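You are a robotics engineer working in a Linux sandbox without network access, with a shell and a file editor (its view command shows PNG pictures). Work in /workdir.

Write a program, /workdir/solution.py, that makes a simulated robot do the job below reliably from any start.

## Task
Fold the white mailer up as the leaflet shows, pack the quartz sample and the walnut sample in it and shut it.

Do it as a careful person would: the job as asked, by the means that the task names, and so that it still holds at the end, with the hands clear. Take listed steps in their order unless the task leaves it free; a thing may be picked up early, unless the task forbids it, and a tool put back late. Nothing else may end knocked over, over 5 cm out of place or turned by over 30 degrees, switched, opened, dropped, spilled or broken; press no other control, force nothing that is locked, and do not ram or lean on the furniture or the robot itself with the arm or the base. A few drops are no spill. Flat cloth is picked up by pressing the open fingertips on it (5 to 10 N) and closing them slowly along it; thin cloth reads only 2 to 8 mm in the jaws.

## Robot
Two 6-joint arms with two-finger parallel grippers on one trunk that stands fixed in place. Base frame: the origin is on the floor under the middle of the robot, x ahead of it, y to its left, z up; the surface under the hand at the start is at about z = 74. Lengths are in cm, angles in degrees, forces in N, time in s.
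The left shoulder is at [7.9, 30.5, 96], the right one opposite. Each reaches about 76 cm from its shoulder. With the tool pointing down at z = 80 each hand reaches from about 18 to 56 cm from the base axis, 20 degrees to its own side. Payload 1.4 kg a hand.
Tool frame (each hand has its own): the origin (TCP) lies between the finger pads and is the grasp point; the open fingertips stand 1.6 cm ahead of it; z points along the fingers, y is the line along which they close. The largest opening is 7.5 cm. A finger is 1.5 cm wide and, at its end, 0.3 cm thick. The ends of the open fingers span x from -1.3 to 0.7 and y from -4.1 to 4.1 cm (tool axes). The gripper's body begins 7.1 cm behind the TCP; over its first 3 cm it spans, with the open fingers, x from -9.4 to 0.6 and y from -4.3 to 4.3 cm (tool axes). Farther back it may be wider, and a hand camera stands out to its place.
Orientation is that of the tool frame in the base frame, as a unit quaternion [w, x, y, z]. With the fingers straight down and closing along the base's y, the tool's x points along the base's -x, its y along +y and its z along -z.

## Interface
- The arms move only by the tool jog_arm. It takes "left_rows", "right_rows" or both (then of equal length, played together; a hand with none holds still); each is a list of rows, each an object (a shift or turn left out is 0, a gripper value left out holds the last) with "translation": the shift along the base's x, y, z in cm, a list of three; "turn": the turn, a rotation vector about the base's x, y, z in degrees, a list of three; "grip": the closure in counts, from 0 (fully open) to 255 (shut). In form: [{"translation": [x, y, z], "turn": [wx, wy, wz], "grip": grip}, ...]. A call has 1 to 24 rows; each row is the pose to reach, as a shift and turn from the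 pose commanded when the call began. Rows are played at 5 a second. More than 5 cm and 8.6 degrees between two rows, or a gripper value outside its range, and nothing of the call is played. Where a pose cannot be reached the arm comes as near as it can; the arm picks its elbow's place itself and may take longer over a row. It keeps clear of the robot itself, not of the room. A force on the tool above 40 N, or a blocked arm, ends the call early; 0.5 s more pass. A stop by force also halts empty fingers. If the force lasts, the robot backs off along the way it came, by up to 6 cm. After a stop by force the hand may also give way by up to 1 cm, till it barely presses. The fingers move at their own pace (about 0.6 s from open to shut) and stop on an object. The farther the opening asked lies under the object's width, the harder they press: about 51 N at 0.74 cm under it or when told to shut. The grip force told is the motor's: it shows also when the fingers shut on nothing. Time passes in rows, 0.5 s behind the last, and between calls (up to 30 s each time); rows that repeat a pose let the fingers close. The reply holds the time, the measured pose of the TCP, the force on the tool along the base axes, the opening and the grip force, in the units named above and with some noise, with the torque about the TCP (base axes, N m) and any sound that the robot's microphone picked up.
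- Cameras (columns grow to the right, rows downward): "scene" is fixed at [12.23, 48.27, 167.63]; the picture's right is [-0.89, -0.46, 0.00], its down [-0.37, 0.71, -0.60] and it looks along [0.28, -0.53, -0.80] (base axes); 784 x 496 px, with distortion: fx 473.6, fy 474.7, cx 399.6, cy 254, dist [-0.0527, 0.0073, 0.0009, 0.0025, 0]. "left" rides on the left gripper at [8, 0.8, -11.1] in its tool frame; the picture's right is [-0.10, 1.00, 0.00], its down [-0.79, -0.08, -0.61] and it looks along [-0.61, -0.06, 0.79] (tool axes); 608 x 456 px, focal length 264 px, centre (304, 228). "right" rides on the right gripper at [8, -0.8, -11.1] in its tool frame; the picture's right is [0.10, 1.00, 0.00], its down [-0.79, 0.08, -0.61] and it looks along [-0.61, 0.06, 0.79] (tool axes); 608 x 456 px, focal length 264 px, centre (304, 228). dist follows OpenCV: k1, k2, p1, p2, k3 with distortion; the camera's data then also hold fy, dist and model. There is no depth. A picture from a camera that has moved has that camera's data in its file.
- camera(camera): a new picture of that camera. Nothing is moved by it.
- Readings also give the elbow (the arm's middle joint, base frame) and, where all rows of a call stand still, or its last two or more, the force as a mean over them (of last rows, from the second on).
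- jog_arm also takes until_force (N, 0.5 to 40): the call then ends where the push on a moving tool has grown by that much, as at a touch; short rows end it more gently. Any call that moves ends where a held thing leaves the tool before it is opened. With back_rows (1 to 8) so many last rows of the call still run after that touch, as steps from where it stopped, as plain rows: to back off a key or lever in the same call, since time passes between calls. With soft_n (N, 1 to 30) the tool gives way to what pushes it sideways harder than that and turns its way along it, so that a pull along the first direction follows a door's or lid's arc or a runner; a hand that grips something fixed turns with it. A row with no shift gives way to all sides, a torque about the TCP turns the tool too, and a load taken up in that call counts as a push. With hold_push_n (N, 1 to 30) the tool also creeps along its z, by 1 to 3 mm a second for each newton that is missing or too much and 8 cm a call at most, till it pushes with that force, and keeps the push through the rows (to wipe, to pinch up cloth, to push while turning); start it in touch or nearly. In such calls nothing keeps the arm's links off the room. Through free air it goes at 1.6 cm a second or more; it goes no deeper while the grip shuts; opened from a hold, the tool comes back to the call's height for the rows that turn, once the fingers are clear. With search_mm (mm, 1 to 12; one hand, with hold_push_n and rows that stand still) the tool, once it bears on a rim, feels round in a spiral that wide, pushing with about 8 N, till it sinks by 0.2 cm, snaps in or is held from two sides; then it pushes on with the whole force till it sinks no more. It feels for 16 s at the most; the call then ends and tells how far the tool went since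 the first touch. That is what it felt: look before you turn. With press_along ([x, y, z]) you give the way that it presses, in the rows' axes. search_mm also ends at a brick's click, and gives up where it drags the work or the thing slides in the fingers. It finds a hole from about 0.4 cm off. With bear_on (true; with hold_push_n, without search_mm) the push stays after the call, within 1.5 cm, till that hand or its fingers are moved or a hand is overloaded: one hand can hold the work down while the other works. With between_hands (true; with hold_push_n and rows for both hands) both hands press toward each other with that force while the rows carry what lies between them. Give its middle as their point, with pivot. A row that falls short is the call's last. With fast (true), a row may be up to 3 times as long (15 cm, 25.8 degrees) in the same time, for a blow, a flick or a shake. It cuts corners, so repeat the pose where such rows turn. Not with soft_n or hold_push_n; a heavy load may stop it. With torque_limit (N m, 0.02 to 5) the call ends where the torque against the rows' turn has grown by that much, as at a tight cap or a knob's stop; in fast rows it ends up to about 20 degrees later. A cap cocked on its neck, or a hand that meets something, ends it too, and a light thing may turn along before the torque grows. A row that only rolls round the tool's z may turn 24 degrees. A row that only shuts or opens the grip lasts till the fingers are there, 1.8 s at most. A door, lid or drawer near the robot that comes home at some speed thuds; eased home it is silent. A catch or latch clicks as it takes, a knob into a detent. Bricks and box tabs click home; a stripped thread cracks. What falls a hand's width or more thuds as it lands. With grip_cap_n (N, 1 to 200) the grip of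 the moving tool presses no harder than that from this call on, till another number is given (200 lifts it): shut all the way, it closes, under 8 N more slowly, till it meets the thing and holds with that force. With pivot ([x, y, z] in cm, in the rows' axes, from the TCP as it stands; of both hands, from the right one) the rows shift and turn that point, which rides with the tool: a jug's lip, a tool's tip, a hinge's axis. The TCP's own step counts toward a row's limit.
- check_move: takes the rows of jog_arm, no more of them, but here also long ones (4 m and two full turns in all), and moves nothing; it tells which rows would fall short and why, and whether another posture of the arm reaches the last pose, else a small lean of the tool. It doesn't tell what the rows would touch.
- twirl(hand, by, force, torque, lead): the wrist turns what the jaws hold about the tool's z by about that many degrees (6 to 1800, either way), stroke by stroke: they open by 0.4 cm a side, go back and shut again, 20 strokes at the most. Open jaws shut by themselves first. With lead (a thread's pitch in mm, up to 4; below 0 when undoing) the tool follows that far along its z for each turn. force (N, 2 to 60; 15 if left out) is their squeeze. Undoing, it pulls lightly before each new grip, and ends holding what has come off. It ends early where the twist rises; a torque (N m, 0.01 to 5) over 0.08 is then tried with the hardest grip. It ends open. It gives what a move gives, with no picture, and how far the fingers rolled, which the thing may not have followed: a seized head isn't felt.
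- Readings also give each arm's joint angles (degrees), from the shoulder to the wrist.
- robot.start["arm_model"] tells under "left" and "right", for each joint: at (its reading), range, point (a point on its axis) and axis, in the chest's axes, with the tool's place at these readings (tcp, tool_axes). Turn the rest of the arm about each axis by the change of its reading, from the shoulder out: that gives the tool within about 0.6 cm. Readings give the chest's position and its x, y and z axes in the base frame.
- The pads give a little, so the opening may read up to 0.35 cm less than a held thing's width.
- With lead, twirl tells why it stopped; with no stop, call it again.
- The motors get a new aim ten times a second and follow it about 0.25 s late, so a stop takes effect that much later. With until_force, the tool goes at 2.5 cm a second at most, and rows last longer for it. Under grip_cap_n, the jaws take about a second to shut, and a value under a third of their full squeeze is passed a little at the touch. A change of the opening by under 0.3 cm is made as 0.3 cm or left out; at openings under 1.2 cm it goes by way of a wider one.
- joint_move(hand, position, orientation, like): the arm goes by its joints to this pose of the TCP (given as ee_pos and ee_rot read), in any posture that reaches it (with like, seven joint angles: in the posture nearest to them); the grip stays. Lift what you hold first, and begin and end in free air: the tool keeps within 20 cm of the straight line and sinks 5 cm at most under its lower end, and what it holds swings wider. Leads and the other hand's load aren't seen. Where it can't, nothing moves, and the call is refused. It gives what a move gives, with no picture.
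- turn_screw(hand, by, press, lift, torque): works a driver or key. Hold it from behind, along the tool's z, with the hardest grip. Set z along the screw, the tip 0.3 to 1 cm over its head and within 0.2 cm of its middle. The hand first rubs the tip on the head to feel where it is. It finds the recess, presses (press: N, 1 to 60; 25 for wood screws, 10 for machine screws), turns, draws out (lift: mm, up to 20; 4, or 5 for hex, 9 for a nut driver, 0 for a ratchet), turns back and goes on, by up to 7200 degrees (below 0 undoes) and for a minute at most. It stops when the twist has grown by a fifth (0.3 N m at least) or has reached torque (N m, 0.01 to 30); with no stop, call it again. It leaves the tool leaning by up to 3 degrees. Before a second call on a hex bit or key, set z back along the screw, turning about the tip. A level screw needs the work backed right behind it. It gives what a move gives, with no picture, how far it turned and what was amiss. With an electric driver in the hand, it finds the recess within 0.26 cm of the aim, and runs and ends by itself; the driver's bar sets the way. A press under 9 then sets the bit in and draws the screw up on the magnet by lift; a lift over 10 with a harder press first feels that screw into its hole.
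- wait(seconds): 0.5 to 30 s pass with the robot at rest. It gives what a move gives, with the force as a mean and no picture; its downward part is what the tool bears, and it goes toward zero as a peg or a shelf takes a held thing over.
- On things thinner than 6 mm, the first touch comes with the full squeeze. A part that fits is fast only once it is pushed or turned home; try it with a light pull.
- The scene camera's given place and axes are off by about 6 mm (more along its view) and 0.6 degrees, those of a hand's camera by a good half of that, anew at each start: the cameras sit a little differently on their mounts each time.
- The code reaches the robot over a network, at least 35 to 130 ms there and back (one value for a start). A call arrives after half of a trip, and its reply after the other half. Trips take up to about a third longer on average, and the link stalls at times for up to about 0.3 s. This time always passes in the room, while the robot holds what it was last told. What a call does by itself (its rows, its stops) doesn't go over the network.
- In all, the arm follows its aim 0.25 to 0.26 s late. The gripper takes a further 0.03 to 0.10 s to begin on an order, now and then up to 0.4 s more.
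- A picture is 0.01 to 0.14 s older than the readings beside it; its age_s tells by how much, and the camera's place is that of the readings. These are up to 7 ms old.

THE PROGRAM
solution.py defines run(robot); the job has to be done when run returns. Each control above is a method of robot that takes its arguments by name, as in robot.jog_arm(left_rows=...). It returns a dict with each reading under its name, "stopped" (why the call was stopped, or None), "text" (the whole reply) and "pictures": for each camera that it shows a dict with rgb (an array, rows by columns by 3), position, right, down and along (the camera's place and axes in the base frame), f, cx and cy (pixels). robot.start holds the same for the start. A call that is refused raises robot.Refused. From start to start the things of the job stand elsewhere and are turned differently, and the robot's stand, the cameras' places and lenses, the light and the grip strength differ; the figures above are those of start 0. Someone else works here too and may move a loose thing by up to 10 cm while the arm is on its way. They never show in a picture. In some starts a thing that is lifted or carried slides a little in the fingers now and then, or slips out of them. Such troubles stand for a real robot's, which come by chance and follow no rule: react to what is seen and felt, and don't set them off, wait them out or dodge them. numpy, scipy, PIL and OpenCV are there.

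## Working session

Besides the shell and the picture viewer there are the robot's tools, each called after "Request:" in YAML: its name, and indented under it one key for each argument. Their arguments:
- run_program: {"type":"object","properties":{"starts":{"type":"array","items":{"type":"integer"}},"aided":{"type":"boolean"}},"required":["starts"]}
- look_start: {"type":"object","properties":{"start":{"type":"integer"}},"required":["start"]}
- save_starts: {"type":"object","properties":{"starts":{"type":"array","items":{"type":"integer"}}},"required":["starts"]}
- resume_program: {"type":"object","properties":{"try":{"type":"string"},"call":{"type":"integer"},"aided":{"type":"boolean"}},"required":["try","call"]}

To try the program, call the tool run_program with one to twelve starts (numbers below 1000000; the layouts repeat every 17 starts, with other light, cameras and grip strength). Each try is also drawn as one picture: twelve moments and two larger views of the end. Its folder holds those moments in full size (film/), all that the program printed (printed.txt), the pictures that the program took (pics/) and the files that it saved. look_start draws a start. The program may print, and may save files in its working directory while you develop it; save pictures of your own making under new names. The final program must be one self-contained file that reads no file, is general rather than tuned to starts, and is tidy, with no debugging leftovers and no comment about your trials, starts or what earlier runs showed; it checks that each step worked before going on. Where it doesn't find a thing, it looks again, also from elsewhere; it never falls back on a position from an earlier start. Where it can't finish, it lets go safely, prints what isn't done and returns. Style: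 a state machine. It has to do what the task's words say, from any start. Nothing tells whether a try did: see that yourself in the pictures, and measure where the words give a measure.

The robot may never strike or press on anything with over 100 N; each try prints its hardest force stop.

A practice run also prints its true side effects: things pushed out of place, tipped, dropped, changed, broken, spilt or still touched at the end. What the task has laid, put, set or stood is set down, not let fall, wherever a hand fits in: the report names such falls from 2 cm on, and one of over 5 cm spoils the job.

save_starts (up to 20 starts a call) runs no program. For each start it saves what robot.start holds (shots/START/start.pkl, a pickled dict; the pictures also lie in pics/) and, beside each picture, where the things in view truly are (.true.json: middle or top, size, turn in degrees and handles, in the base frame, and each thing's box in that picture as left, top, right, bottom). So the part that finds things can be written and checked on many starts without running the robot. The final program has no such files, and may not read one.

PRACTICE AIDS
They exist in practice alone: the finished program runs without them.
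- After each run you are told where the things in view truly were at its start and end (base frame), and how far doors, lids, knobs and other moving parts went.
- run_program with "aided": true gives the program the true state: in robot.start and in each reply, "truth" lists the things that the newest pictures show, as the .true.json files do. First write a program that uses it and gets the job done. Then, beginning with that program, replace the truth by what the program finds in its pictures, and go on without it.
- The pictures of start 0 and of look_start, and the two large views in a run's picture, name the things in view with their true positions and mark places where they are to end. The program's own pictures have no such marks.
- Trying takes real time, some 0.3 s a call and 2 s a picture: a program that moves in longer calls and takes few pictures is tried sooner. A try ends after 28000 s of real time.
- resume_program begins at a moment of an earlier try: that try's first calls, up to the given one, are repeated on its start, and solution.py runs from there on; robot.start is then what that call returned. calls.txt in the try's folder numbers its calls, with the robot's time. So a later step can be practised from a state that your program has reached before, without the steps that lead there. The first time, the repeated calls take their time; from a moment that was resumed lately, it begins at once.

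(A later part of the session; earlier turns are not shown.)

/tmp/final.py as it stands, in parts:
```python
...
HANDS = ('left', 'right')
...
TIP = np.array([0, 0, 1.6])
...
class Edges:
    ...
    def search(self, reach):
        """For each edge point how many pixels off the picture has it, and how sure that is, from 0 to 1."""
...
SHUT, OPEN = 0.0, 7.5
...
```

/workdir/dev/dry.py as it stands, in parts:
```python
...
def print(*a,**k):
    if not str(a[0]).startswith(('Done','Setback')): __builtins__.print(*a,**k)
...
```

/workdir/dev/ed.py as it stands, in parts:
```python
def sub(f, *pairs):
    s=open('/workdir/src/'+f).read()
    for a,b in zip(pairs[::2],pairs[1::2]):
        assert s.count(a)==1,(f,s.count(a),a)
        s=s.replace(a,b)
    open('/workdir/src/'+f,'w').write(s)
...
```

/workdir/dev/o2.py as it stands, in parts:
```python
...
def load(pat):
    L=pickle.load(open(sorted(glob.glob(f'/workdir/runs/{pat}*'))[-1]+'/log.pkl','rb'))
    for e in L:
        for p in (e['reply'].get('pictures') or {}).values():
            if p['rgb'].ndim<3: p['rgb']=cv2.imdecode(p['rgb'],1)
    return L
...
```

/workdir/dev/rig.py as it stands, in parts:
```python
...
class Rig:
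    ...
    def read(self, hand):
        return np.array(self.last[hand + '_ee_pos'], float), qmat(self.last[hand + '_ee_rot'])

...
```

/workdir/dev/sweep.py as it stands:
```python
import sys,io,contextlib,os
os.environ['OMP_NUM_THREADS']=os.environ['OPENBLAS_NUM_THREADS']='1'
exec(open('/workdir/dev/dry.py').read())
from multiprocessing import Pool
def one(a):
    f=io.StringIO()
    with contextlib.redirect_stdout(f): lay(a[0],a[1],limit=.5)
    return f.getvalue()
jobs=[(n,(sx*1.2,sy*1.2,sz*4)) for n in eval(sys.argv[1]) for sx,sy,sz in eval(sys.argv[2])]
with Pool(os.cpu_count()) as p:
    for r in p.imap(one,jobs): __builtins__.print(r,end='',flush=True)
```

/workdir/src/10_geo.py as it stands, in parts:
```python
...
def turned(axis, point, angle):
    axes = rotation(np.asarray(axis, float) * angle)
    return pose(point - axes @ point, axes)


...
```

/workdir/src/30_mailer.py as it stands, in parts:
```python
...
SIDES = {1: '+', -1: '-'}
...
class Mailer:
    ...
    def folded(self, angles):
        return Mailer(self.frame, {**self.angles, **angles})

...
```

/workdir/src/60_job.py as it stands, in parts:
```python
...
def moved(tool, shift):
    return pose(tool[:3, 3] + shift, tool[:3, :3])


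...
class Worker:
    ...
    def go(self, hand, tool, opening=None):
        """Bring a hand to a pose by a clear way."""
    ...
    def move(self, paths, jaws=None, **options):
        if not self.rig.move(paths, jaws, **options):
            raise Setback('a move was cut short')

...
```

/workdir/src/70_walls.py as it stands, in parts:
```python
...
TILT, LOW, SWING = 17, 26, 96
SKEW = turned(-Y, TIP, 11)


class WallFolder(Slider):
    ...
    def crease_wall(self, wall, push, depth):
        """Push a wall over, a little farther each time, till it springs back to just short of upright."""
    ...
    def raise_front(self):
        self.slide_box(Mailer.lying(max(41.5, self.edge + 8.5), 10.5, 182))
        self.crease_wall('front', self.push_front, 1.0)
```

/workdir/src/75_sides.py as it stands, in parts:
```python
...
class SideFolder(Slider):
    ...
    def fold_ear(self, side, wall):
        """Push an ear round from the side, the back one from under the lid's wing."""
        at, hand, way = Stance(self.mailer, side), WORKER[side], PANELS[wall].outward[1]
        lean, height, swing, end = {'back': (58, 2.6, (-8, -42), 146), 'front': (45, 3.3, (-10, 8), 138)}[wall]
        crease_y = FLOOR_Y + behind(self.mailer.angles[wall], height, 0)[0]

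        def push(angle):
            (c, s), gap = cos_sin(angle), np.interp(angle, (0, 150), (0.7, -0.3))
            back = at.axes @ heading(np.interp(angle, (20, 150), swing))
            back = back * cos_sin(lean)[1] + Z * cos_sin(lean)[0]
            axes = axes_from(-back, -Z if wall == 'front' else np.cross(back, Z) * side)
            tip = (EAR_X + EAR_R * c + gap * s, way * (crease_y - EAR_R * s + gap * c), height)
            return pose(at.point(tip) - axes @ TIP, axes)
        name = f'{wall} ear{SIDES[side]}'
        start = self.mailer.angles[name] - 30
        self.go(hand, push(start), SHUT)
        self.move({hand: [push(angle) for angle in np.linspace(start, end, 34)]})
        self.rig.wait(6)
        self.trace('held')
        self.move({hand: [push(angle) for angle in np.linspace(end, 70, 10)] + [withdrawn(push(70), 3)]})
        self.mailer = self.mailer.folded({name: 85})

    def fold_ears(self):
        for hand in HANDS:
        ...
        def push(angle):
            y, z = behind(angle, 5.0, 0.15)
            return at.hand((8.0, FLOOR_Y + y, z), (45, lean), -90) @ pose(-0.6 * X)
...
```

```bash
cd /workdir; cp keep/final_v2.py solution.py; for d in runs/070_*; do echo "== $d"; grep 'lever\|SETBACK\|^   !\|FAIL\|\*end\|misfit\|^\* \[' $d/out.txt | grep -v "heard': 'click" | cut -c1-230; grep -m1 -o 'edge [0-9.]*' $d/out.txt; done
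```

```text
== runs/070_start170001
[133 t=278 w17.8] *lever 3.5 24: [30.6, 17.6, 74.2] y-177.0 t0 
* [154] misfit [0.2 -0.1] 0 {'front': -7} share 0.81
* [159] misfit [0.1 -0.1] 1 {'front': -7} share 0.85
* ['pack_samples:1430', 'pick_up:1341']
[432 t=980 w84.8] *SETBACK the jaws have missed a sample: [40.6, -2.8, 74.1] y-53.0 t0  | l s[0.1 0.2 -0.2] F[-1 -0 1] o0.0 | r s[0.1 -0 -0] F[1 -0 0] o3.04
[670 t=1510 w128.1] *end: [37.8, 6.2, 74.1] y180.0 t0? w+=94 lid=92 w-=95? tuck=88? | l s[-0 0.1 0] F[-1 1 -1] o0.0 | r s[0.1 0.1 0.1] F[1 -0 -0] o5.96
edge 18.6
== runs/070_start170002
[134 t=285 w18.2] *lever 2.6 18: [30.9, 18.1, 74.2] y180.0 t0 
* [170] misfit [-0.2 -0.1] 0 {'front': -6} share 0.73
[609 t=1392 w120.2] *end: [38.4, 6.4, 74.1] y-179.0 t0? tuck=88? lid=92 w+=96 w-=93? | l s[-0.1 0.2 0] F[1 1 -0] o0.0 | r s[0 -0.1 0] F[0 0 0] o6.05
edge 18.3
== runs/070_start170005
[156 t=318 w20.2] *lever 3.5 24: [35.2, 13.2, 74.2] y-175.0 t0 
[629 t=1369 w115.3] *end: [37.8, 6.6, 74.1] y-180.0 t0? w-=94? lid=92 tuck=88? w+=95 | l s[-0.1 0.1 0.1] F[0 -1 -0] o0.0 | r s[0 -0 -0.1] F[0 -0 -1] o6.0
edge 23.2
== runs/070_start170006
[147 t=283 w17.6] *lever 3.5 24: [35.5, 13.3, 74.2] y-176.0 t0 
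* [179] misfit [0.5 0.4] 1 {'front': 6} share 0.73
* ['pack_samples:1430', 'pick_up:1341']
[435 t=949 w82.5] *SETBACK the jaws have missed a sample: [41.0, -3.0, 74.1] y-53.0 t0  | l s[0.1 0 -0.1] F[-1 -1 0] o0.0 | r s[-0.1 -0.1 -0] F[1 0 1] o3.03
* [643] misfit [-0.3 -0.1] -0 {'tuck': -8} share 0.73
[678 t=1471 w125.0] *end: [38.0, 6.2, 74.1] y180.0 t0? w+=95 lid=91 tuck=88? w-=93? | l s[-0 0 0] F[1 -0 0] o0.0 | r s[-0 0 0] F[-0 0 -0] o5.96
edge 23.3
== runs/070_start170010
[119 t=236 w14.9] *lever 2.8 20: [30.9, 17.6, 74.2] y-178.0 t0 
[587 t=1282 w109.8] *end: [37.9, 6.6, 74.1] y179.0 t0? w+=95 lid=92 tuck=88? w-=93? | l s[0.1 0.1 -0] F[0 -0 -0] o0.0 | r s[0.1 -0.1 0.1] F[0 -1 0] o5.96
edge 18.5
== runs/070_start255001
[133 t=264 w17.5] *lever 3.3 24: [30.7, 17.3, 74.2] y-177.0 t0 
   ! 348 stopped in row 3 (left hand): the held thing left the tool; the commanded pose is now the  {}
   ! 404 stopped in row 3 (right hand): the held thing left the tool; the commanded pose is now the {}
[664 t=1406 w123.9] *end: [37.4, 6.8, 74.1] y-179.0 t0? w-=94? w+=94 lid=92 tuck=88? | l s[0.1 0 0.1] F[-0 0 -1] o0.0 | r s[0.1 -0.1 0] F[-0 -0 -0] o5.98
edge 18.5
== runs/070_start255002
[135 t=278 w17.9] *lever 2.6 19: [30.9, 17.9, 74.2] y-180.0 t0 
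   ! 315 stopped in row 3 (left hand): the held thing left the tool; the commanded pose is now the  {}
[601 t=1322 w114.5] *end: [38.1, 6.8, 74.1] y-180.0 t0? w+=95 lid=92 tuck=88? w-=93? | l s[-0 -0.1 0.1] F[0 1 0] o0.0 | r s[0.1 -0.1 0.2] F[2 -2 0] o6.03
edge 18.4
== runs/070_start255003
[108 t=210 w12.3] *lever 3.4 24: [35.5, 13.0, 74.2] y-179.0 t0 
   ! 296 stopped in row 3 (left hand): the held thing left the tool; the commanded pose is now the  {}
[582 t=1284 w113.1] *end: [37.5, 6.5, 74.1] y-180.0 t0? w+=94 lid=92 tuck=88? w-=94? | l s[0 0.1 0.1] F[1 1 0] o0.0 | r s[0.1 -0.1 -0] F[1 -0 -0] o6.04
edge 23.5
== runs/070_start255010
[121 t=247 w15.5] *lever 2.9 20: [30.9, 17.8, 74.2] y-178.0 t0 
   ! 353 stopped in row 3 (right hand): the held thing left the tool; the commanded pose is now the {}
* ['press_lid:2061']
[603 t=1327 w118.7] *SETBACK the lid does not stay shut: [37.8, 6.2, 74.1] y-179.0 t0? w+=96? lid=92 tuck=88 w-=94? | l s[-0 -0.1 0.2] F[2 -0 -1] o0.0 | r s[0.1 -0.2 -0] F[-1 -2 -1] o6.03
[631 t=1394 w122.1] *end: [37.8, 6.2, 74.1] y-179.0 t0? w+=96? lid=92 tuck=88? w-=94? | l s[0 0.1 0.1] F[0 -1 0] o0.0 | r s[0.1 -0.2 0.1] F[1 -2 -1] o7.49
edge 18.4
== runs/070_start255011
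[117 t=235 w14.2] *lever 3.0 22: [31.0, 17.4, 74.2] y-180.0 t0 
* [149] misfit [0 -0.6] 1 {} share 0.69
* [279] misfit [0.1 -0.1] -0 {'be-': 44} share 0.88
* [283] misfit [0 -0] -0 {'be-': 44} share 0.87
* [304] misfit [0 -0.1] -0 {'be-': 41} share 0.84
* [308] misfit [-0 -0.1] -0 {'be-': 41} share 0.83
* [318] misfit [0.1 -0] 0 {'be-': 40} share 0.86
* [322] misfit [-0 0] 0 {'be-': 40} share 0.84
* [342] misfit [0.1 -0.1] 0 {'be-': 19} share 0.87
* [346] misfit [0.1 0.1] 0 {'be-': 19} share 0.85
* ['fold_ears:1779']
[366 t=817 w72.2] *SETBACK an ear will not stay in: [38.2, 5.0, 74.1] y-91.0 t0 back=79 fe+=85 | l s[0 0.1 -0.1] F[-1 1 -1] o0.0 | r s[0.1 -0.2 -0.1] F[-3 -2 -1] o3.04
[701 t=1545 w137.9] *end: [37.8, 6.5, 74.1] y-179.0 t0? w+=96 lid=91 tuck=88? w-=93? | l s[0 0.1 0.1] F[1 1 -1] o0.0 | r s[-0 -0.2 0] F[1 -1 -0] o6.04
edge 18.6
== runs/070_start255014
[154 t=303 w19.6] *lever 2.0 10: [30.4, 17.5, 74.2] y-176.0 t0 
* [175] misfit [0.1 -0.1] -0 {'front': -7} share 0.86
* [190] misfit [-0 0] 0 {'front': -6} share 0.83
   ! 334 stopped in row 3 (left hand): the held thing left the tool; the commanded pose is now the  {}
[623 t=1337 w112.0] *end: [37.6, 6.4, 74.1] y180.0 t0? w-=94? lid=92 tuck=88 w+=95? | l s[-0 -0.1 0.1] F[1 0 0] o0.0 | r s[-0.1 -0.1 0] F[1 -1 0] o5.96
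edge 18.3
== runs/070_start255015
[142 t=286 w17.9] *lever 3.4 24: [35.6, 13.5, 74.2] y-179.0 t0 
   ! 327 stopped in row 3 (left hand): the held thing left the tool; the commanded pose is now the  {}
   ! 368 stopped in row 3 (right hand): the held thing left the tool; the commanded pose is now the {}
[617 t=1328 w114.6] *end: [37.8, 6.5, 74.1] y-180.0 t0 w+=95 w-=92? lid=92 tuck=88? | l s[0.1 0.1 0.1] F[0 1 -0] o0.0 | r s[0.1 -0.2 -0.2] F[1 -0 -1] o6.04
edge 23.5
```

```bash
cd /workdir; for r in 170001:432 170006:435; do d=runs/070_start${r%:*}; echo == $d; grep -B8 -A22 "^\[${r#*:} .*SETBACK" $d/out.txt | cut -c1-220; done
```

```text
== runs/070_start170001
[416 t=944] seen: [37.6, 3.5, 74.1] y-91.0 t0 
      seen [40.6 -2.8 74.2] y-53.0 t0 fe+=83 fe-=85 (0.82 of 549)
[426 t=961] seen: [40.6, -2.8, 74.1] y-53.0 t0 
[428 t=971] plan 0.23: [40.6, -2.8, 74.1] y-53.0 t0 
[430 t=976] plan 0.23: [40.6, -2.8, 74.1] y-53.0 t0 
[432 t=980] taken: [40.6, -2.8, 74.1] y-53.0 t0  | l s[0.1 0.2 -0.2] F[-1 -0 1] o0.0
*    taken q[51.6, 42.3] in[-29.4 35.9 0.8] t0 w[33.6, -48.5] in[32.3 -33.1 0.8] t0
* ['pack_samples:1430', 'pick_up:1341']
[432 t=980 w84.8] *SETBACK the jaws have missed a sample: [40.6, -2.8, 74.1] y-53.0 t0  | l s[0.1 0.2 -0.2] F[-1 -0 1] o0.0 | r s[0.1 -0 -0] F[1 -0 0] o3.04
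      seen [40.7 -2.8 74.2] y-53.0 t0 fe+=83 fe-=84 (0.82 of 594)
[442 t=998] seen: [40.6, -2.8, 74.1] y-53.0 t0 
[442 t=998 w85.7] *pack_samples: [40.6, -2.8, 74.1] y-53.0 t0 
SAVE 442
[444 t=1008] plan 0.23: [40.6, -2.8, 74.1] y-53.0 t0 
[446 t=1013] plan 0.23: [40.6, -2.8, 74.1] y-53.0 t0 
[446 t=1013] plan 0.23: [40.6, -2.8, 74.1] y-53.0 t0 
[448 t=1016] plan 0.23: [40.6, -2.8, 74.1] y-53.0 t0 
[450 t=1020] taken: [40.6, -2.8, 74.1] y-53.0 t0  | l s[0.1 -0 -0.2] F[-3 -1 2] o4.97
*    taken q[51.6, 41.9] in[-29.1 35.7 0.8] t0 w[33.6, -48.5] in[32.3 -33.1 0.8] t0
[453 t=1031] down: [40.6, -2.8, 74.1] y-53.0 t0  | l s[0.4 -0.4 -0.7] F[-5 4 15] o4.92
*    down q[40.0, -2.7] in[-0.4 -0.4 1] t0 w[33.6, -48.5] in[32.3 -33.1 0.8] t0
      seen [40.7 -2.8 74.2] y-53.0 t0 fe+=83 fe-=84 (0.82 of 569)
[461 t=1052] seen: [40.6, -2.8, 74.1] y-53.0 t0 
      seen [40.7 -3.1 74.2] y-52.9 t0 fe+=83 fe-=84 (0.78 of 406)
[465 t=1058] seen: [40.6, -2.8, 74.1] y-53.0 t0 
      seen [40.9 1.6 74.2] y-110.7 t0 fe+=83 fe-=84 (0.82 of 440)
[475 t=1076] seen: [40.8, 1.7, 74.1] y-110.0 t0 
      seen [41 1.7 74.2] y-110.5 t0 fe+=83 fe-=84 (0.82 of 364)
[480 t=1088] seen: [40.8, 1.7, 74.1] y-110.0 t0 
      seen [41.4 2.4 74.2] y-127.3 t0 fe+=82 fe-=84 (0.85 of 568)
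[491 t=1107] seen: [41.4, 2.5, 74.1] y-127.0 t0 
== runs/070_start170006
[419 t=913] seen: [37.3, 3.6, 74.1] y-91.0 t0 
      seen [40.9 -3 74.2] y-52.5 t0 fe+=83 be+=83 be-=84 (0.78 of 563)
[429 t=929] seen: [41.0, -3.0, 74.1] y-53.0 t0 
[431 t=939] plan 0.23: [41.0, -3.0, 74.1] y-53.0 t0 
[433 t=944] plan 0.23: [41.0, -3.0, 74.1] y-53.0 t0 
[435 t=949] taken: [41.0, -3.0, 74.1] y-53.0 t0  | l s[0.1 0 -0.1] F[-1 -1 0] o0.0
*    taken q[42.5, 52.5] in[-43.4 34.6 0.8] t0 w[50.0, -51.8] in[44.4 -22.2 0.8] t0
* ['pack_samples:1430', 'pick_up:1341']
[435 t=949 w82.5] *SETBACK the jaws have missed a sample: [41.0, -3.0, 74.1] y-53.0 t0  | l s[0.1 0 -0.1] F[-1 -1 0] o0.0 | r s[-0.1 -0.1 -0] F[1 0 1] o3.03
      seen [40.9 -3 74.2] y-52.5 t0 fe+=83 be+=83 be-=84 (0.79 of 573)
[445 t=966] seen: [41.0, -3.0, 74.1] y-53.0 t0 
[445 t=966 w83.3] *pack_samples: [41.0, -3.0, 74.1] y-53.0 t0 
SAVE 445
[447 t=976] plan 0.23: [41.0, -3.0, 74.1] y-53.0 t0 
[457 t=998 w84.6] *candidate [42.5 52] 0 0.70 edge 23.3: [41.0, -3.0, 74.1] y-53.0 t0 
[457 t=998 w84.6] *candidate [50 -51.5] 60 0.52 edge 23.3: [41.0, -3.0, 74.1] y-53.0 t0 
[457 t=998] plan 0.23: [41.0, -3.0, 74.1] y-53.0 t0 
[459 t=1004] plan 0.23: [41.0, -3.0, 74.1] y-53.0 t0 
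[461 t=1008] taken: [41.0, -3.0, 74.1] y-53.0 t0  | l s[0 0 -0.1] F[-2 -0 4] o4.96
*    taken q[42.5, 52.3] in[-43.3 34.5 0.8] t0 w[50.0, -51.8] in[44.4 -22.2 0.8] t0
[464 t=1020] down: [41.0, -3.0, 74.1] y-53.0 t0  | l s[0.2 -0.2 -0] F[-1 2 1] o4.96
*    down q[39.8, -2.3] in[-1.3 -0.5 1] t1 w[50.0, -51.8] in[44.4 -22.2 0.8] t0
      seen [40.7 -3.2 74.2] y-51.6 t0 fe+=83 be+=83 be-=84 (0.80 of 527)
[471 t=1032] seen: [40.7, -3.1, 74.1] y-52.0 t0 
      seen [40.6 -3.3 74.2] y-51.5 t0 fe+=83 be+=83 be-=84 (0.73 of 377)
[475 t=1037] seen: [40.7, -3.1, 74.1] y-52.0 t0 
      seen [40.9 2.2 74.2] y-118.9 t0 fe+=82 be+=83 be-=84 (0.75 of 499)
[485 t=1053] seen: [41.0, 2.4, 74.1] y-119.0 t0 
      seen [40.9 2.3 74.2] y-118.7 t0 fe+=82 be+=83 be-=84 (0.75 of 358)
[490 t=1063] seen: [41.0, 2.4, 74.1] y-119.0 t0 
      seen [41 2.5 74.2] y-127.1 t0 fe+=82 be+=83 be-=84 (0.77 of 590)
```

```bash
cd /workdir; d=runs/070_start255011; sed -n '/\*fold_ears/,/\*make_sides/p' $d/out.txt | cut -c1-190 | head -90; echo; d=runs/070_start255010; sed -n '/\*press_lid/,$p' $d/out.txt | cut -c1-200 | head -30
```

```text
[203 t=439 w34.8] *fold_ears: [41.7, 11.0, 74.1] y-179.0 t0 be+=-19 fe+=-11 fe-=-11 be-=-19
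SAVE 203
      seen [41.6 11.1 74.2] y-178.4 t0  (0.70 of 272)
[211 t=465] seen: [41.7, 11.0, 74.1] y-179.0 t0 be+=-19 fe+=-11 fe-=-11 be-=-19?
      seen [37.1 4.6 74.2] y-90.0 t0  (0.71 of 412)
[221 t=485] seen: [37.0, 4.7, 74.1] y-90.0 t0 be+=-19 fe+=-11 fe-=-11 be-=-19
      seen [37 4.7 74.2] y-90.0 t0  (0.70 of 344)
[225 t=490] seen: [37.0, 4.7, 74.1] y-90.0 t0 be+=-19? fe+=-11 fe-=-11 be-=-19
[235 t=519] held: [36.9, 4.5, 74.2] y-90.0 t0 be+=151 back=78 fe+=-11 fe-=-11 be-=-19? | l s[-0 0.2 -0.5] F[-2 4 14] o0.24 | r s[0.3 -0 0.2] F[-0 -0 2] o0.0
[241 t=544] held: [36.9, 4.4, 74.2] y-90.0 t0 back=78 fe+=145 fe-=-11 be-=-19? | l s[-0.1 0.3 -0.5] F[-2 3 14] o0.24 | r s[-0.3 0.1 0.1] F[1 0 0] o0.0
      seen [37.1 4.3 74.2] y-90.0 t0 back=78 fe+=84 (0.80 of 479)
[250 t=558] seen: [37.0, 4.2, 74.1] y-90.0 t0 back=78 fe+=85 fe-=-11 be-=-19
      seen [37 4.3 74.2] y-90.1 t0 back=78 fe+=84 (0.80 of 323)
[254 t=565] seen: [37.0, 4.2, 74.1] y-90.0 t0 back=78 fe+=85 fe-=-11 be-=-19?
[264 t=595] held: [37.5, 4.3, 74.2] y-92.0 t0 back=83 fe+=85 fe-=-11 be-=21 | l s[0 -0 -0.1] F[-0 0 1] o0.0 | r s[-0.1 -0.3 -0.5] F[-1 -4 12] o0.24
[270 t=619] held: [37.5, 4.3, 74.2] y-92.0 t0 back=83 fe+=85 fe-=156 be-=21 | l s[-0.3 -0.2 0.1] F[2 1 -0] o0.0 | r s[-0.1 -0.3 -0.5] F[-2 -4 12] o0.24
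      seen [37.6 4.5 74.2] y-91.2 t0 back=84 fe+=84 be-=65 (0.88 of 470)
[279 t=632] seen: [37.5, 4.6, 74.1] y-91.0 t0 back=83 fe+=85 be-=21
* [279] misfit [0.1 -0.1] -0 {'be-': 44} share 0.88
      seen [37.5 4.6 74.2] y-91.2 t0 back=84 fe+=84 be-=65 (0.87 of 349)
[283 t=640] seen: [37.5, 4.6, 74.1] y-91.0 t0 back=83 fe+=85 be-=21
* [283] misfit [0 -0] -0 {'be-': 44} share 0.87
[294 t=670] held: [38.4, 4.6, 74.2] y-94.0 t0 fe+=85 fe-=106 be-=21 | l s[0.1 -0.1 0] F[-0 1 -0] o0.0 | r s[-0.4 -0.4 -0.7] F[-2 -6 15] o0.24
      seen [38.5 5.1 74.2] y-92.3 t0 fe+=85 be-=62 (0.84 of 458)
[304 t=687] seen: [38.5, 5.2, 74.1] y-92.0 t0 fe+=85 fe-=79 be-=21
* [304] misfit [0 -0.1] -0 {'be-': 41} share 0.84
      seen [38.5 5.1 74.2] y-92.3 t0 fe+=84 be-=62 (0.83 of 360)
[308 t=696] seen: [38.5, 5.2, 74.1] y-92.0 t0 fe+=85 fe-=79 be-=21
* [308] misfit [-0 -0.1] -0 {'be-': 41} share 0.83
      seen [37.3 4.2 74.2] y-89.6 t0 fe+=84 be-=61 (0.86 of 427)
[318 t=712] seen: [37.2, 4.2, 74.1] y-90.0 t0 fe+=85 fe-=79 be-=21
* [318] misfit [0.1 -0] 0 {'be-': 40} share 0.86
      seen [37.2 4.2 74.2] y-89.5 t0 fe+=84 be-=61 (0.84 of 320)
[322 t=717] seen: [37.2, 4.2, 74.1] y-90.0 t0 fe+=85 fe-=79 be-=21?
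* [322] misfit [-0 0] 0 {'be-': 40} share 0.84
[332 t=747] held: [38.0, 4.1, 74.2] y-93.0 t0 fe+=85 fe-=106 be-=21 | l s[0.1 -0 -0] F[0 -0 2] o0.0 | r s[-0.4 -0.3 -0.5] F[-1 -3 11] o0.24
      seen [38 4.5 74.2] y-90.7 t0 fe+=84 be-=40 (0.87 of 454)
[342 t=764] seen: [37.9, 4.6, 74.1] y-91.0 t0 fe+=85 fe-=79 be-=21
* [342] misfit [0.1 -0.1] 0 {'be-': 19} share 0.87
      seen [38 4.7 74.2] y-90.7 t0 fe+=83 be-=40 (0.85 of 344)
[346 t=771] seen: [37.9, 4.6, 74.1] y-91.0 t0 fe+=85 fe-=79 be-=21
* [346] misfit [0.1 0.1] 0 {'be-': 19} share 0.85
[356 t=800] held: [38.2, 4.8, 74.1] y-91.0 t0 back=79 fe+=85 fe-=100 be-=148 | l s[0.3 -0.1 0.1] F[-2 1 1] o0.0 | r s[-0 -0.2 -0.4] F[-2 -3 14] o0.24
      seen [38.3 4.9 74.2] y-90.7 t0 back=80 fe+=84 (0.91 of 493)
[366 t=817] seen: [38.2, 5.0, 74.1] y-91.0 t0 back=79 fe+=85
* ['fold_ears:1779']
[366 t=817 w72.2] *SETBACK an ear will not stay in: [38.2, 5.0, 74.1] y-91.0 t0 back=79 fe+=85 | l s[0 0.1 -0.1] F[-1 1 -1] o0.0 | r s[0.1 -0.2 -0.1] F[-3 -2 -1] o3.04
      seen [38.3 5 74.2] y-90.6 t0 back=80 fe+=84 (0.91 of 499)
[374 t=826] seen: [38.2, 5.0, 74.1] y-91.0 t0 back=79 fe+=85
[374 t=826 w72.8] *fold_ears: [38.2, 5.0, 74.1] y-91.0 t0 back=79 fe+=85
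SAVE 374
[377 t=852 w73.7] *make_sides: [38.2, 5.0, 74.1] y-91.0 t0 back=79? fe+=85

[587 t=1292 w114.3] *press_lid: [37.8, 6.2, 74.1] y-179.0 t0 w+=96 lid=73 tuck=102 w-=94?
SAVE 587
[597 t=1316] pressed: [37.8, 6.2, 74.1] y-179.0 t0 w+=96 lid=92 tuck=88 w-=94? | l s[0.3 0.1 -1] F[1 3 21] o0.0 | r s[0.1 0.1 0.3] F[0 0 0] o6.03
      seen [37.7 6.2 74.2] y-179.1 t0 lid=80 tuck=84 fe+=82 be+=83 w+=97 w-=95 (0.82 of 306)
[603 t=1327] seen: [37.8, 6.2, 74.1] y-179.0 t0? w+=96? lid=92 tuck=88 w-=94?
* ['press_lid:2061']
[603 t=1327 w118.7] *SETBACK the lid does not stay shut: [37.8, 6.2, 74.1] y-179.0 t0? w+=96? lid=92 tuck=88 w-=94? | l s[-0 -0.1 0.2] F[2 -0 -1] o0.0 | r s[0.1 -0.2 -0] F[-1 -2 -1] o6.03
      seen [37.6 6.2 74.2] y-179.2 t0 lid=89 tuck=85 fe+=82 be+=83 w+=97 w-=95 (0.80 of 356)
[611 t=1336] seen: [37.8, 6.2, 74.1] y-179.0 t0? w+=96? lid=92 tuck=88 w-=94?
[611 t=1336 w119.2] *lower_lid: [37.8, 6.2, 74.1] y-179.0 t0? w+=96? lid=92 tuck=88 w-=94?
SAVE 611
[611 t=1336 w119.2] *crease_tuck: [37.8, 6.2, 74.1] y-179.0 t0? w+=96? lid=92 tuck=88 w-=94?
SAVE 611
[611 t=1336 w119.2] *tuck_in: [37.8, 6.2, 74.1] y-179.0 t0? w+=96? lid=92 tuck=88 w-=94?
SAVE 611
[611 t=1336 w119.2] *press_lid: [37.8, 6.2, 74.1] y-179.0 t0? w+=96? lid=92 tuck=88 w-=94?
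SAVE 611
[619 t=1361] pressed: [37.8, 6.2, 74.1] y-179.0 t0? w+=96? lid=92 tuck=88 w-=94? | l s[0.1 -0.1 -0.7] F[0 4 16] o0.0 | r s[0.2 -0.1 -0] F[-1 -1 -1] o7.49
      seen [37.7 6.2 74.2] y-179.2 t0 lid=89 tuck=85 fe+=82 be+=83 w+=97 w-=95 (0.82 of 333)
[625 t=1369] seen: [37.8, 6.2, 74.1] y-179.0 t0? w+=96? lid=92 tuck=88 w-=94?
[631 t=1394 w122.1] *end: [37.8, 6.2, 74.1] y-179.0 t0? w+=96? lid=92 tuck=88? w-=94? | l s[0 0.1 0.1] F[0 -1 0] o0.0 | r s[0.1 -0.2 0.1] F[1 -2 -1] o7.49
* q[39.2, 6.4] in[-1.4 -0.2 1] t0 w[38.2, 6.5] in[-0.4 -0.3 2.8] t0
```

```bash
cd /workdir; cat > /tmp/e5.py <<'E'
exec(open('/workdir/dev/o2.py').read())
def raw(p): return pickle.load(open(glob.glob(f'/workdir/runs/{p}')[0]+'/log.pkl','rb'))
for p,a,b in (('070_start170001',425,433),('070_start170006',428,436)):
    for e in raw(p):
        if a<=e['n']<=b:
            T={t['name']:t for t in e['reply'].get('truth') or []}
            print(p,e['n'],e['kind'],e['reply'].get('time_s'),T.get('quartz sample',{}).get('centre') or T.get('quartz sample',{}).get('middle'),e['reply'].get('left_ee_pos'))
for e in raw('070_start255011'):
    if 250<=e['n']<=271:
        T={t['name']:t for t in e['reply'].get('truth') or []}; r=e['reply']
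        print(e['n'],e['kind'],r.get('left_ee_pos'),r.get('left_contact_force'),r.get('right_contact_force'),{k[13:]:v.get('angle',v.get('turned_to')) for k,v in T.items() if 'back' in k}, T.get('white mailer',{}).get('centre'))
print(T.get('white mailer back wall'))
E
python /tmp/e5.py
```

```text
070_start170001 425 camera None [45.4, 50.0, 74.9] None
070_start170001 426 camera None None None
070_start170001 427 jog_arm 968.2 None [37.12, 7.97, 99.27]
070_start170001 428 jog_arm 971.0 None [37.13, 7.96, 99.27]
070_start170001 429 jog_arm 975.8 None [44.73, 49.78, 82.72]
070_start170001 430 camera None [45.4, 50.0, 74.9] None
070_start170001 431 jog_arm 978.2 [51.6, 42.3, 74.9] [44.5, 49.65, 75.79]
070_start170001 432 jog_arm 980.0 [51.6, 42.3, 74.9] [44.49, 49.64, 75.79]
070_start170001 433 jog_arm 980.9 [51.6, 42.3, 74.9] [44.43, 49.56, 75.78]
070_start170006 428 camera None None None
070_start170006 429 camera None [50.4, 49.6, 74.9] None
070_start170006 430 jog_arm 936.6 [50.4, 49.6, 74.9] [36.71, 6.62, 99.87]
070_start170006 431 jog_arm 939.4 [50.4, 49.6, 74.9] [36.72, 6.62, 99.88]
070_start170006 432 jog_arm 944.4 [50.4, 49.6, 74.9] [49.9, 50.83, 84.14]
070_start170006 433 camera None [50.4, 49.6, 74.9] None
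070_start170006 434 jog_arm 947.0 [42.5, 52.5, 74.9] [50.95, 50.15, 77.06]
070_start170006 435 jog_arm 948.9 [42.5, 52.5, 74.9] [50.83, 50.2, 76.91]
070_start170006 436 jog_arm 949.7 [42.5, 52.5, 74.9] [50.78, 50.19, 76.91]
250 camera None None None {'left back ear': None, 'back wall': None, 'right back ear': None} [37.0, 4.2, 74.1]
251 jog_arm [36.87, 14.44, 95.62] [0.8, 0.4, -0.2] [2.9, 1.0, -0.3] {'right back ear': None, 'back wall': None} [37.0, 4.2, 74.1]
252 camera None None None {'right back ear': None, 'back wall': None} [37.0, 4.2, 74.1]
253 camera None None None {'right back ear': None, 'back wall': None} [37.0, 4.2, 74.1]
254 camera None None None {'right back ear': None, 'back wall': None} [37.0, 4.2, 74.1]
255 jog_arm [36.86, 14.44, 95.62] [-0.1, -0.1, -0.2] [-2.2, -2.3, 0.0] {'right back ear': None, 'back wall': None} [37.0, 4.2, 74.1]
256 jog_arm [36.86, 14.44, 95.62] [0.4, -0.4, 1.4] [-1.8, -2.1, 2.0] {'right back ear': None, 'back wall': None} [37.1, 4.3, 74.1]
257 jog_arm [36.86, 14.45, 95.62] [0.1, 0.1, 0.1] [-1.3, -0.6, 0.2] {'right back ear': None, 'back wall': None} [37.2, 4.4, 74.2]
258 jog_arm [36.87, 14.45, 95.62] [-0.3, -0.3, 0.4] [-4.2, -3.7, 12.1] {'right back ear': None, 'back wall': None} [37.2, 4.5, 74.1]
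259 jog_arm [36.87, 14.45, 95.62] [-0.6, -0.1, 0.3] [-3.5, -4.5, 13.5] {'right back ear': None, 'back wall': None} [37.2, 4.5, 74.1]
260 jog_arm [44.64, 23.0, 89.86] [-1.7, -0.2, 0.8] [-2.5, -4.6, 13.9] {'right back ear': None, 'back wall': None, 'left back ear': None} [37.2, 4.5, 74.1]
261 jog_arm [47.42, 19.04, 78.41] [4.3, 12.4, 10.5] [-2.9, -6.3, 14.0] {'left back ear': None, 'right back ear': None, 'back wall': None} [37.4, 4.0, 74.2]
262 jog_arm [38.58, 15.68, 76.93] [0.6, 0.5, -0.3] [-2.0, -3.7, 11.8] {'left back ear': None, 'right back ear': None, 'back wall': None} [37.5, 4.3, 74.2]
263 jog_arm [40.58, 11.24, 76.59] [0.7, 1.1, 2.0] [-1.9, -4.2, 12.3] {'left back ear': None, 'back wall': None, 'right back ear': None} [37.5, 4.3, 74.2]
264 wait [40.57, 11.23, 76.59] [-0.3, 0.4, 0.7] [-1.2, -4.1, 12.2] {'left back ear': None, 'back wall': None, 'right back ear': None} [37.5, 4.3, 74.2]
265 jog_arm [38.23, 18.84, 78.57] [0.7, -0.6, -2.1] [-0.7, -3.8, 11.8] {'left back ear': None, 'right back ear': None, 'back wall': None} [37.5, 4.3, 74.2]
266 jog_arm [27.41, 19.99, 82.53] [2.5, -0.1, -1.0] [-1.6, -3.9, 11.7] {'right back ear': None, 'back wall': None} [37.5, 4.3, 74.2]
267 jog_arm [27.86, 18.49, 77.93] [2.1, 1.6, -0.5] [-1.5, -3.8, 11.0] {'right back ear': None, 'back wall': None, 'left back ear': None} [37.5, 4.3, 74.2]
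268 jog_arm [34.94, 16.7, 77.83] [-2.1, 0.8, 1.3] [-1.8, -5.0, 11.2] {'left back ear': None, 'right back ear': None, 'back wall': None} [37.5, 4.3, 74.2]
269 jog_arm [34.14, 12.14, 77.86] [1.4, 0.6, 0.5] [-1.4, -4.4, 11.8] {'left back ear': None, 'right back ear': None, 'back wall': None} [37.5, 4.3, 74.2]
270 wait [34.11, 12.13, 77.86] [1.5, 0.8, -0.5] [-1.9, -4.0, 11.8] {'left back ear': None, 'right back ear': None, 'back wall': None} [37.5, 4.3, 74.2]
271 jog_arm [34.76, 18.84, 79.98] [0.1, 0.7, -1.2] [-1.2, -3.1, 10.3] {'left back ear': None, 'right back ear': None, 'back wall': None} [37.5, 4.4, 74.2]
{'name': 'white mailer back wall', 'centre': [43.5, 4.1, 77.3], 'moves': 'turns', 'axis': [-0.04, -1.0, 0.0], 'pivot': [43.1, 4.2, 74.2], 'now': 83.4, 'shut_open': [90.0, 0.0]}
```

```bash
cd /workdir; grep -h "\*fold_ears" runs/06[2-9]*/out.txt runs/070*/out.txt | cut -d: -f2 | cut -c20-100 | head -50; cat > /tmp/e6.py <<'E'
exec(open('/workdir/dev/o2.py').read())
import re,os
for d in sorted(glob.glob('/workdir/runs/070_*/')):
    L=pickle.load(open(d+'log.pkl','rb')); o=open(d+'out.txt').read()
    a=int(re.search(r'\[(\d+) t=\d+ w[\d.]+\] \*fold_ears',o)[1]); b=int(re.search(r'\[(\d+) t=\d+ w[\d.]+\] \*make_sides',o)[1])
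    s=[]
    for k,e in enumerate(L):
        if a<e['n']<b and e['kind']=='wait':
            h='left' if 'left_rows' in L[k-1]['args'] else 'right'
            s.append(h[0]+' '+' '.join(f"{np.linalg.norm(L[j]['reply'][h+'_contact_force']):2.0f}" for j in (k-3,k-2,k-1)))
    print(d[-7:-1],' | '.join(s))
E
python /tmp/e6.py
```

```text
 y-179.0 t0 fe-=-13 fe+=-13 be-=-12 be+=-12
 y-179.0 t0 fe-=-11 fe+=-11 be-=-20 be+=-20
 y-178.0 t0 fe+=-11 be+=-16 fe-=-11 be-=-16
 y-179.0 t0 be+=-17 be-=-17 fe+=-11 fe-=-11
 y-178.0 t0 fe-=-12 fe+=-12 be-=-12 be+=-12
 y-179.0 t0 fe+=-11 be+=-12 fe-=-11 be-=-12
 y-178.0 t0 fe-=-10 be-=-17 fe+=-10 be+=-17
 y-178.0 t0 fe-=-11 fe+=-11 be+=-11 be-=-11
y-179.0 t0 fe+=-13 be+=-13 be-=-13 fe-=-13
 y-179.0 t0 fe+=-10 fe-=-10 be+=-18 be-=-18
 y-178.0 t0 fe+=-9 be+=-17 fe-=-9 be-=-17
 y-178.0 t0 be-=-18 fe-=-11 fe+=-11 be+=-18
 y-179.0 t0 fe-=-14 fe+=-14 be-=-19 be+=-19
 y-178.0 t0 be+=-18 fe+=-12 be-=-18 fe-=-12
 y-180.0 t0 fe+=-11 be-=-10 be+=-10 fe-=-11 back=85
 y-179.0 t0 be+=-21 fe+=-12 fe-=-12 be-=-21
 y-179.0 t0 fe-=-12 be+=-12 fe+=-12 be-=-12
 y-179.0 t0 fe-=-10 fe+=-10 be-=-18 be+=-18
 y-179.0 t0 be+=-10 fe+=-10 back=86 be-=-10 fe-=-10
 y-180.0 t0 be+=-16 fe+=-11 be-=-16 fe-=-11
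 y-179.0 t0 be+=-19 fe+=-12 be-=-19 fe-=-12
 y-179.0 t0 be+=-19 fe+=-11 fe-=-11 be-=-19
y-91.0 t0 back=79 fe+=85
 y-179.0 t0 be-=-12 fe-=-12 fe+=-12 be+=-12
 y-179.0 t0 fe+=-12 fe-=-12 be+=-18 be-=-18
170001 r 17  2  2 | r  2  3  1 | r  4  2  1 | r 13 13 12 | r 12 11 12
170002 r  3  2  2 | r  2  3  2 | r 17 16 16 | r 16 16 15
170005 r  2  2  1 | r  3  4  2 | r 14 15 14 | r 13 12 13
170006 r  1  1  3 | r  2  2  3 | r 16 15 15 | r 14 13 14
170010 r  2  2  3 | r  2  3  3 | r 16 19 17 | r 16 15 15
255001 r 19  2  1 | r  1  3  1 | r  2  3  3 | r 14 13 12 | r 13 13 12
255002 r  2  3  3 | r  1  3  2 | r 18 19 19 | r 17 17 17
255003 r  2  2  3 | r  2  3  1 | r 14 14 14 | r 14 13 14
255010 r  2  3  1 | r  2  2  3 | r 19 18 18 | r 16 16 16
255011 r  2  2  3 | r  3  3  2 | r 16 13 13 | r 12 12 13 | r 15 15 15 | r 11 11 12 | r 15 14 16
255014 r  1  3  2 | r  1  4  2 | r 15 15 16 | r 14 14 15
255015 r  2  3  4 | r  2  3  3 | r 18 18 17 | r 17 17 17
```

```bash
cd /workdir; cat > /tmp/e6.py <<'E'
exec(open('/workdir/dev/o2.py').read())
import re,os
for d in sorted(glob.glob('/workdir/runs/070_*/')):
    L=pickle.load(open(d+'log.pkl','rb')); o=open(d+'out.txt').read()
    a=int(re.search(r'\[(\d+) t=\d+ w[\d.]+\] \*fold_ears',o)[1]); b=int(re.search(r'\[(\d+) t=\d+ w[\d.]+\] \*make_sides',o)[1])
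    s=[]
    for k,e in enumerate(L):
        if a<e['n']<b and e['kind']=='wait':
            h=max(HANDS,key=lambda h:np.linalg.norm(np.array(L[k-1]['reply'][h+'_ee_pos'])-L[k-2]['reply'][h+'_ee_pos']))
            T={t['name']:t for t in L[k-3]['reply'].get('truth') or []}
            s.append(h[0]+' '+' '.join(f"{np.linalg.norm(L[j]['reply'][h+'_contact_force']):2.0f}" for j in (k-3,k-2,k-1)))
    print(d[-7:-1],' | '.join(s))
E
python /tmp/e6.py; sed -n 1,143p src/30_mailer.py
```

```text
170001 r 17  2  2 | r  2  3  1 | r  4  2  1 | l  1  1  3 | l  2  2  4
170002 r  3  2  2 | r  2  3  2 | l  2  3  3 | l  3  3  2
170005 r  2  2  1 | r  3  4  2 | l  1  4  2 | l  1  3  2
170006 r  1  1  3 | r  2  2  3 | l  2  2  2 | l  3  3  4
170010 r  2  2  3 | r  2  3  3 | l  1  3  3 | l  2  4  2
255001 r 19  2  1 | r  1  3  1 | r  2  3  3 | l  2  2  2 | l  2  3  1
255002 r  2  3  3 | r  1  3  2 | l  1  3  3 | l  2  3  2
255003 r  2  2  3 | r  2  3  1 | l  2  4  2 | l  2  3  2
255010 r  2  3  1 | r  2  2  3 | l  2  4  1 | l  2  3  3
255011 r  2  2  3 | r  3  3  2 | l 17  1  2 | l  3  3  2 | l  2  1  1 | l  1  1  2 | l  1  3  3
255014 r  1  3  2 | r  1  4  2 | l  1  2  3 | l  1  2  2
255015 r  2  3  4 | r  2  3  3 | l  1  3  3 | l  2  3  3
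# ------------------------------------------------------------------ the mailer
# Its frame: x to the right, y from the front wall to the lid, z up from the middle of the floor's thickness.

CARD = 0.3
FLOOR_X, FLOOR_Y = 9.85, 5.66
EAR_X, WING_X = 9.49, 8.75
WALL = 6.3
SIDES = {1: '+', -1: '-'}


def mirrored(points, sx, sy=1):
    return [(sx * x, sy * y) for x, y in points]


def both_halves(points):
    return points + mirrored(points, -1)[::-1]


def half_planes(outline):
    """The outward normal of each side of a convex outline, and how far along it that side lies."""
    out = np.cross(np.roll(outline, -1, 0) - outline, Z)
    out *= (np.sign(((outline - outline.mean(0)) * out).sum(1)) / np.linalg.norm(out, axis=1))[:, None]
    return out, (outline * out).sum(1)


class Panel:
    """A panel of the flat blank: the crease that joins it to its parent, its outline and its cut edges."""

    def __init__(self, parent, crease, outward, outline, cuts=()):
        self.parent = parent
        self.crease = np.array([*crease, 0.0])
        self.outward = np.array([*outward, 0.0])
        self.axis = np.cross(self.outward, Z)
        self.outline = np.array([(x, y, 0.0) for x, y in outline])
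        self.middle = self.outline.mean(0)
        self.normals, self.bounds = half_planes(self.outline)
        self.cuts = [np.array([(x, y, 0.0) for x, y in line]) for line in cuts]


def make_panels():
    ear = [(EAR_X, 5.98), (14.4, 5.98), (14.8, 6.4), (14.8, 10.2), (12.25, 11.62), (EAR_X, 11.8)]
    wing = [(WING_X, 12.15), (9.5, 12.2), (10.5, 12.65), (11.5, 13.3), (12.5, 14.4), (14.17, 16.9), (14.17, 20.45),
            (WING_X, 22.35)]
    tuck = both_halves([(8.3, 22.9), (8.3, 26.32), (7.98, 27.52), (7.1, 28.4), (5.9, 28.72)])
    panels = {
        'floor': Panel(None, (0, 0), (0, 1), both_halves([(FLOOR_X, -FLOOR_Y), (FLOOR_X, FLOOR_Y)]),
                       [mirrored([(9.0, 1.8), (9.0, 4.15)], sx, sy) for sx in SIDES for sy in SIDES]),
        'front': Panel('floor', (0, -FLOOR_Y), (0, -1), both_halves([(9.6, -FLOOR_Y), (9.6, -12.0)]),
                       [mirrored([(1.3, -12.0), (9.4, -12.0)], s) for s in SIDES]),
        'back': Panel('floor', (0, FLOOR_Y), (0, 1), both_halves([(9.6, FLOOR_Y), (9.6, 11.95)])),
        'lid': Panel('back', (0, 11.95), (0, 1), both_halves([(WING_X, 11.95), (WING_X, 22.9)])),
        'tuck': Panel('lid', (0, 22.9), (0, 1), tuck, [tuck]),
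    }
    for s, tag in SIDES.items():
        def strip(parent, x0, y0, x1, y1, more=()):
            edges = [[(x0, y0), (x1, y1)], *more]
            return Panel(parent, (s * x0, 0), (s, 0), mirrored([(x0, -y0), (x1, -y1), (x1, y1), (x0, y0)], s),
                         [mirrored(edge, s, sy) for edge in edges for sy in SIDES])

        def flap(parent, x, outline):
            return Panel(parent, (s * x, 0), (s, 0), outline, [outline])
        panels['front ear' + tag] = flap('front', EAR_X, mirrored(ear, s, -1))
        panels['back ear' + tag] = flap('back', EAR_X, mirrored(ear, s))
        panels['wing' + tag] = flap('lid', WING_X, mirrored(wing, s))
        panels['outer' + tag] = strip('floor', FLOOR_X, 5.84, 16.15, 5.84)
        panels['rim' + tag] = strip('outer' + tag, 16.15, 5.44, 16.82, 5.44)
        panels['inner' + tag] = strip('rim' + tag, 16.82, 5.44, 23.0, 5.12,
                                      ([(23.0, 0), (23.0, 1.6)], [(23.3, 2.3), (23.3, 3.7)]))
    return panels


PANELS = make_panels()
NAMES = list(PANELS)
HINGES = NAMES[1:]


def lineage(name):
    return [] if name is None else [name] + lineage(PANELS[name].parent)


CARRIES = np.array([[hinge in lineage(name) for hinge in HINGES] for name in NAMES], float)


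def edge_samples(spacing=0.7):
    """Points on the cut edges and creases: panel, place, way along, way out of the panel, parent across a crease."""
    samples = []
    for index, panel in enumerate(PANELS.values()):
        lines = [(a, b, -1) for cut in panel.cuts for a, b in zip(cut, cut[1:])]
        if panel.parent:
            ends = [p for p in panel.outline if abs((p - panel.crease) @ panel.outward) < 0.01]
            lines.append((*ends, NAMES.index(panel.parent)))
        for a, b, parent in lines:
            count = max(1, round(np.linalg.norm(b - a) / spacing) - 1)
            along = unit(b - a)
            out = np.cross(along, Z) * np.sign(np.cross(along, Z) @ (a - panel.middle))
            samples += [(index, a + (b - a) * (k + 1) / (count + 1), along, out, parent) for k in range(count)]
    return [np.array(column) for column in zip(*samples)]


EDGE_PANEL, EDGE_POINT, EDGE_ALONG, EDGE_OUT, EDGE_PARENT = edge_samples()


class Mailer:
    """Where the mailer lies and how far each crease is folded."""

    def __init__(self, frame, angles=None):
        self.frame = frame
        self.angles = {**dict.fromkeys(HINGES, 0.0), **(angles or {})}

    @classmethod
    def lying(cls, x, y, yaw, angles=None):
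        return cls(pose((x, y, BENCH + CARD / 2), rotation(Z * yaw)), angles)

    @property
    def centre(self):
        return self.frame[:3, 3]

    @property
    def yaw(self):
        return yaw_of(self.frame)

    def folded(self, angles):
        return Mailer(self.frame, {**self.angles, **angles})

    def level(self):
        return Mailer.lying(*self.centre[:2], self.yaw, self.angles)

    def moved(self, motion):
        """The mailer after a motion that is given in its own frame."""
        return Mailer(self.frame @ motion, self.angles)

    def frames(self):
        """For each panel the pose that carries it from the flat blank to where it is."""
        frames = {'floor': self.frame}
        for name in HINGES:
            panel = PANELS[name]
            frames[name] = frames[panel.parent] @ turned(panel.axis, panel.crease, self.angles[name])
        return frames

    def outlines(self):
        return {name: carry(frame, PANELS[name].outline) for name, frame in self.frames().items()}
```

```bash
cd /workdir; cat > dev/bumps.py <<'E'
# forces that are unusual for their place in the job
import sys,glob,pickle,re,collections,numpy as np
K=collections.defaultdict(list)
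for d in sorted(sum((glob.glob(f'/workdir/runs/{p}_*/') for p in sys.argv[1:]),[])):
    L=pickle.load(open(d+'log.pkl','rb')); tags=[]; state=''
    for m in re.finditer(r'^\[(\d+) t=\d+( w[\d.]+)?\] (\*?)([a-zA-Z_\[]+)',open(d+'out.txt').read(),re.M):
        tags.append((int(m[1]),state,m[4]))
        if m[3] and '_' in m[4] or m[4]=='explore': state=m[4]
    for e in L:
        if e['kind']!='jog_arm': continue
        t=next((t for t in tags if t[0]>=e['n']),None)
        if not t: continue
        for h in ('left','right'):
            if e['args'].get(h+'_rows'): K[t[1],t[2],t[0]-e['n'],h].append((np.linalg.norm(e['reply'][h+'_contact_force']),d[14:17]+d[23:-1],e['n'],e['reply'][h+'_opening']))
for k,v in K.items():
    f=np.array([x[0] for x in v]); med=np.median(f); odd=[x for x in v if x[0]>med+9 and x[0]>np.percentile(f,75)+6 or x[0]>32]
    if odd: print(k,f'n{len(v)} med {med:.0f}',' '.join(f'{x[1]}:{x[2]}={x[0]:.0f}(o{x[3]:.1f})' for x in odd[:5]))
E
python dev/bumps.py 070 063 062
```

```text
(no output)
```

```bash
cd /workdir; python - <<'E'
exec(open('dev/ed.py').read())
sub('75_sides.py','''        name = f'{wall} ear{SIDES[side]}'
        start = self.mailer.angles[name] - 30
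        self.go(hand, push(start), SHUT)
        self.move({hand: [push(angle) for angle in np.linspace(start, end, 34)]})
''','''        self.go(hand, moved(push(-30), 2 * way * at.axes[:, 1]), SHUT)
        self.move({hand: [push(-30)]}, step=0.7)
        self.move({hand: [push(angle) for angle in np.linspace(-30, end, 34)]})
''','''self.mailer.folded({name: 85})

    def fold_ears''','''self.mailer.folded({f'{wall} ear{SIDES[side]}': 85})

    def fold_ears''')
sub('70_walls.py','''        self.crease_wall('front', self.push_front, 1.0)
''','''        self.crease_wall('front', self.push_front, 1.0)
        self.mailer = self.mailer.folded({f'{wall} ear{tag}': SPLAY[wall] for wall in SPLAY for tag in SIDES.values()})
''','''SKEW = turned(-Y, TIP, 11)
''','''SKEW = turned(-Y, TIP, 11)
SPLAY = {'back': -16, 'front': -11}  # creasing a wall bends its ears back against the side flaps
''')
E
time python dev/sweep.py "(1,9,4)" "[(1,1,1),(-1,-1,-1)]"; python dev/sweep.py "(2,7)" "[(-1,1,1),(1,-1,-1)]"
```

```text
# 1 edge 18.4 off (1.2, 1.2, 4): calls 565 pics 168 rows 3704 cpu 57 fold_ear/go rclutter=-0.5; fold_ears/fold_ear rclutter=-0.1
# 1 edge 18.4 off (-1.2, -1.2, -4): calls 566 pics 168 rows 3799 cpu 57 take_front/tip_blank rdeck=-0.1; take_front rdeck=0.0
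# 9 edge 28.4 off (1.2, 1.2, 4): calls 575 pics 168 rows 3737 cpu 61 
# 9 edge 28.4 off (-1.2, -1.2, -4): calls 575 pics 168 rows 3827 cpu 62 
# 4 edge 33.4 off (1.2, 1.2, 4): calls 585 pics 171 rows 3770 cpu 67 slide_box/let_go rj6=0.3,lj6=0.3; lower_lid rj3=-2.4
# 4 edge 33.4 off (-1.2, -1.2, -4): calls 584 pics 171 rows 3817 cpu 65 slide_box/let_go lj6=0.3
# 2 edge 18.4 off (-1.2, 1.2, 4): calls 565 pics 165 rows 3767 cpu 68 take_front ldeck=-0.2; pack_samples/set_down rdeck=0.4
# 2 edge 18.4 off (1.2, -1.2, -4): calls 565 pics 165 rows 3714 cpu 68 slide_box/let_go lj6=0.4; pack_samples/set_down rdeck=0.1
# 7 edge 23.3 off (-1.2, 1.2, 4): calls 553 pics 162 rows 3644 cpu 68 
# 7 edge 23.3 off (1.2, -1.2, -4): calls 556 pics 162 rows 3638 cpu 72 slide_box/let_go lj6=0.4
real	3m5.880s
user	6m2.311s
sys	0m1.456s
```

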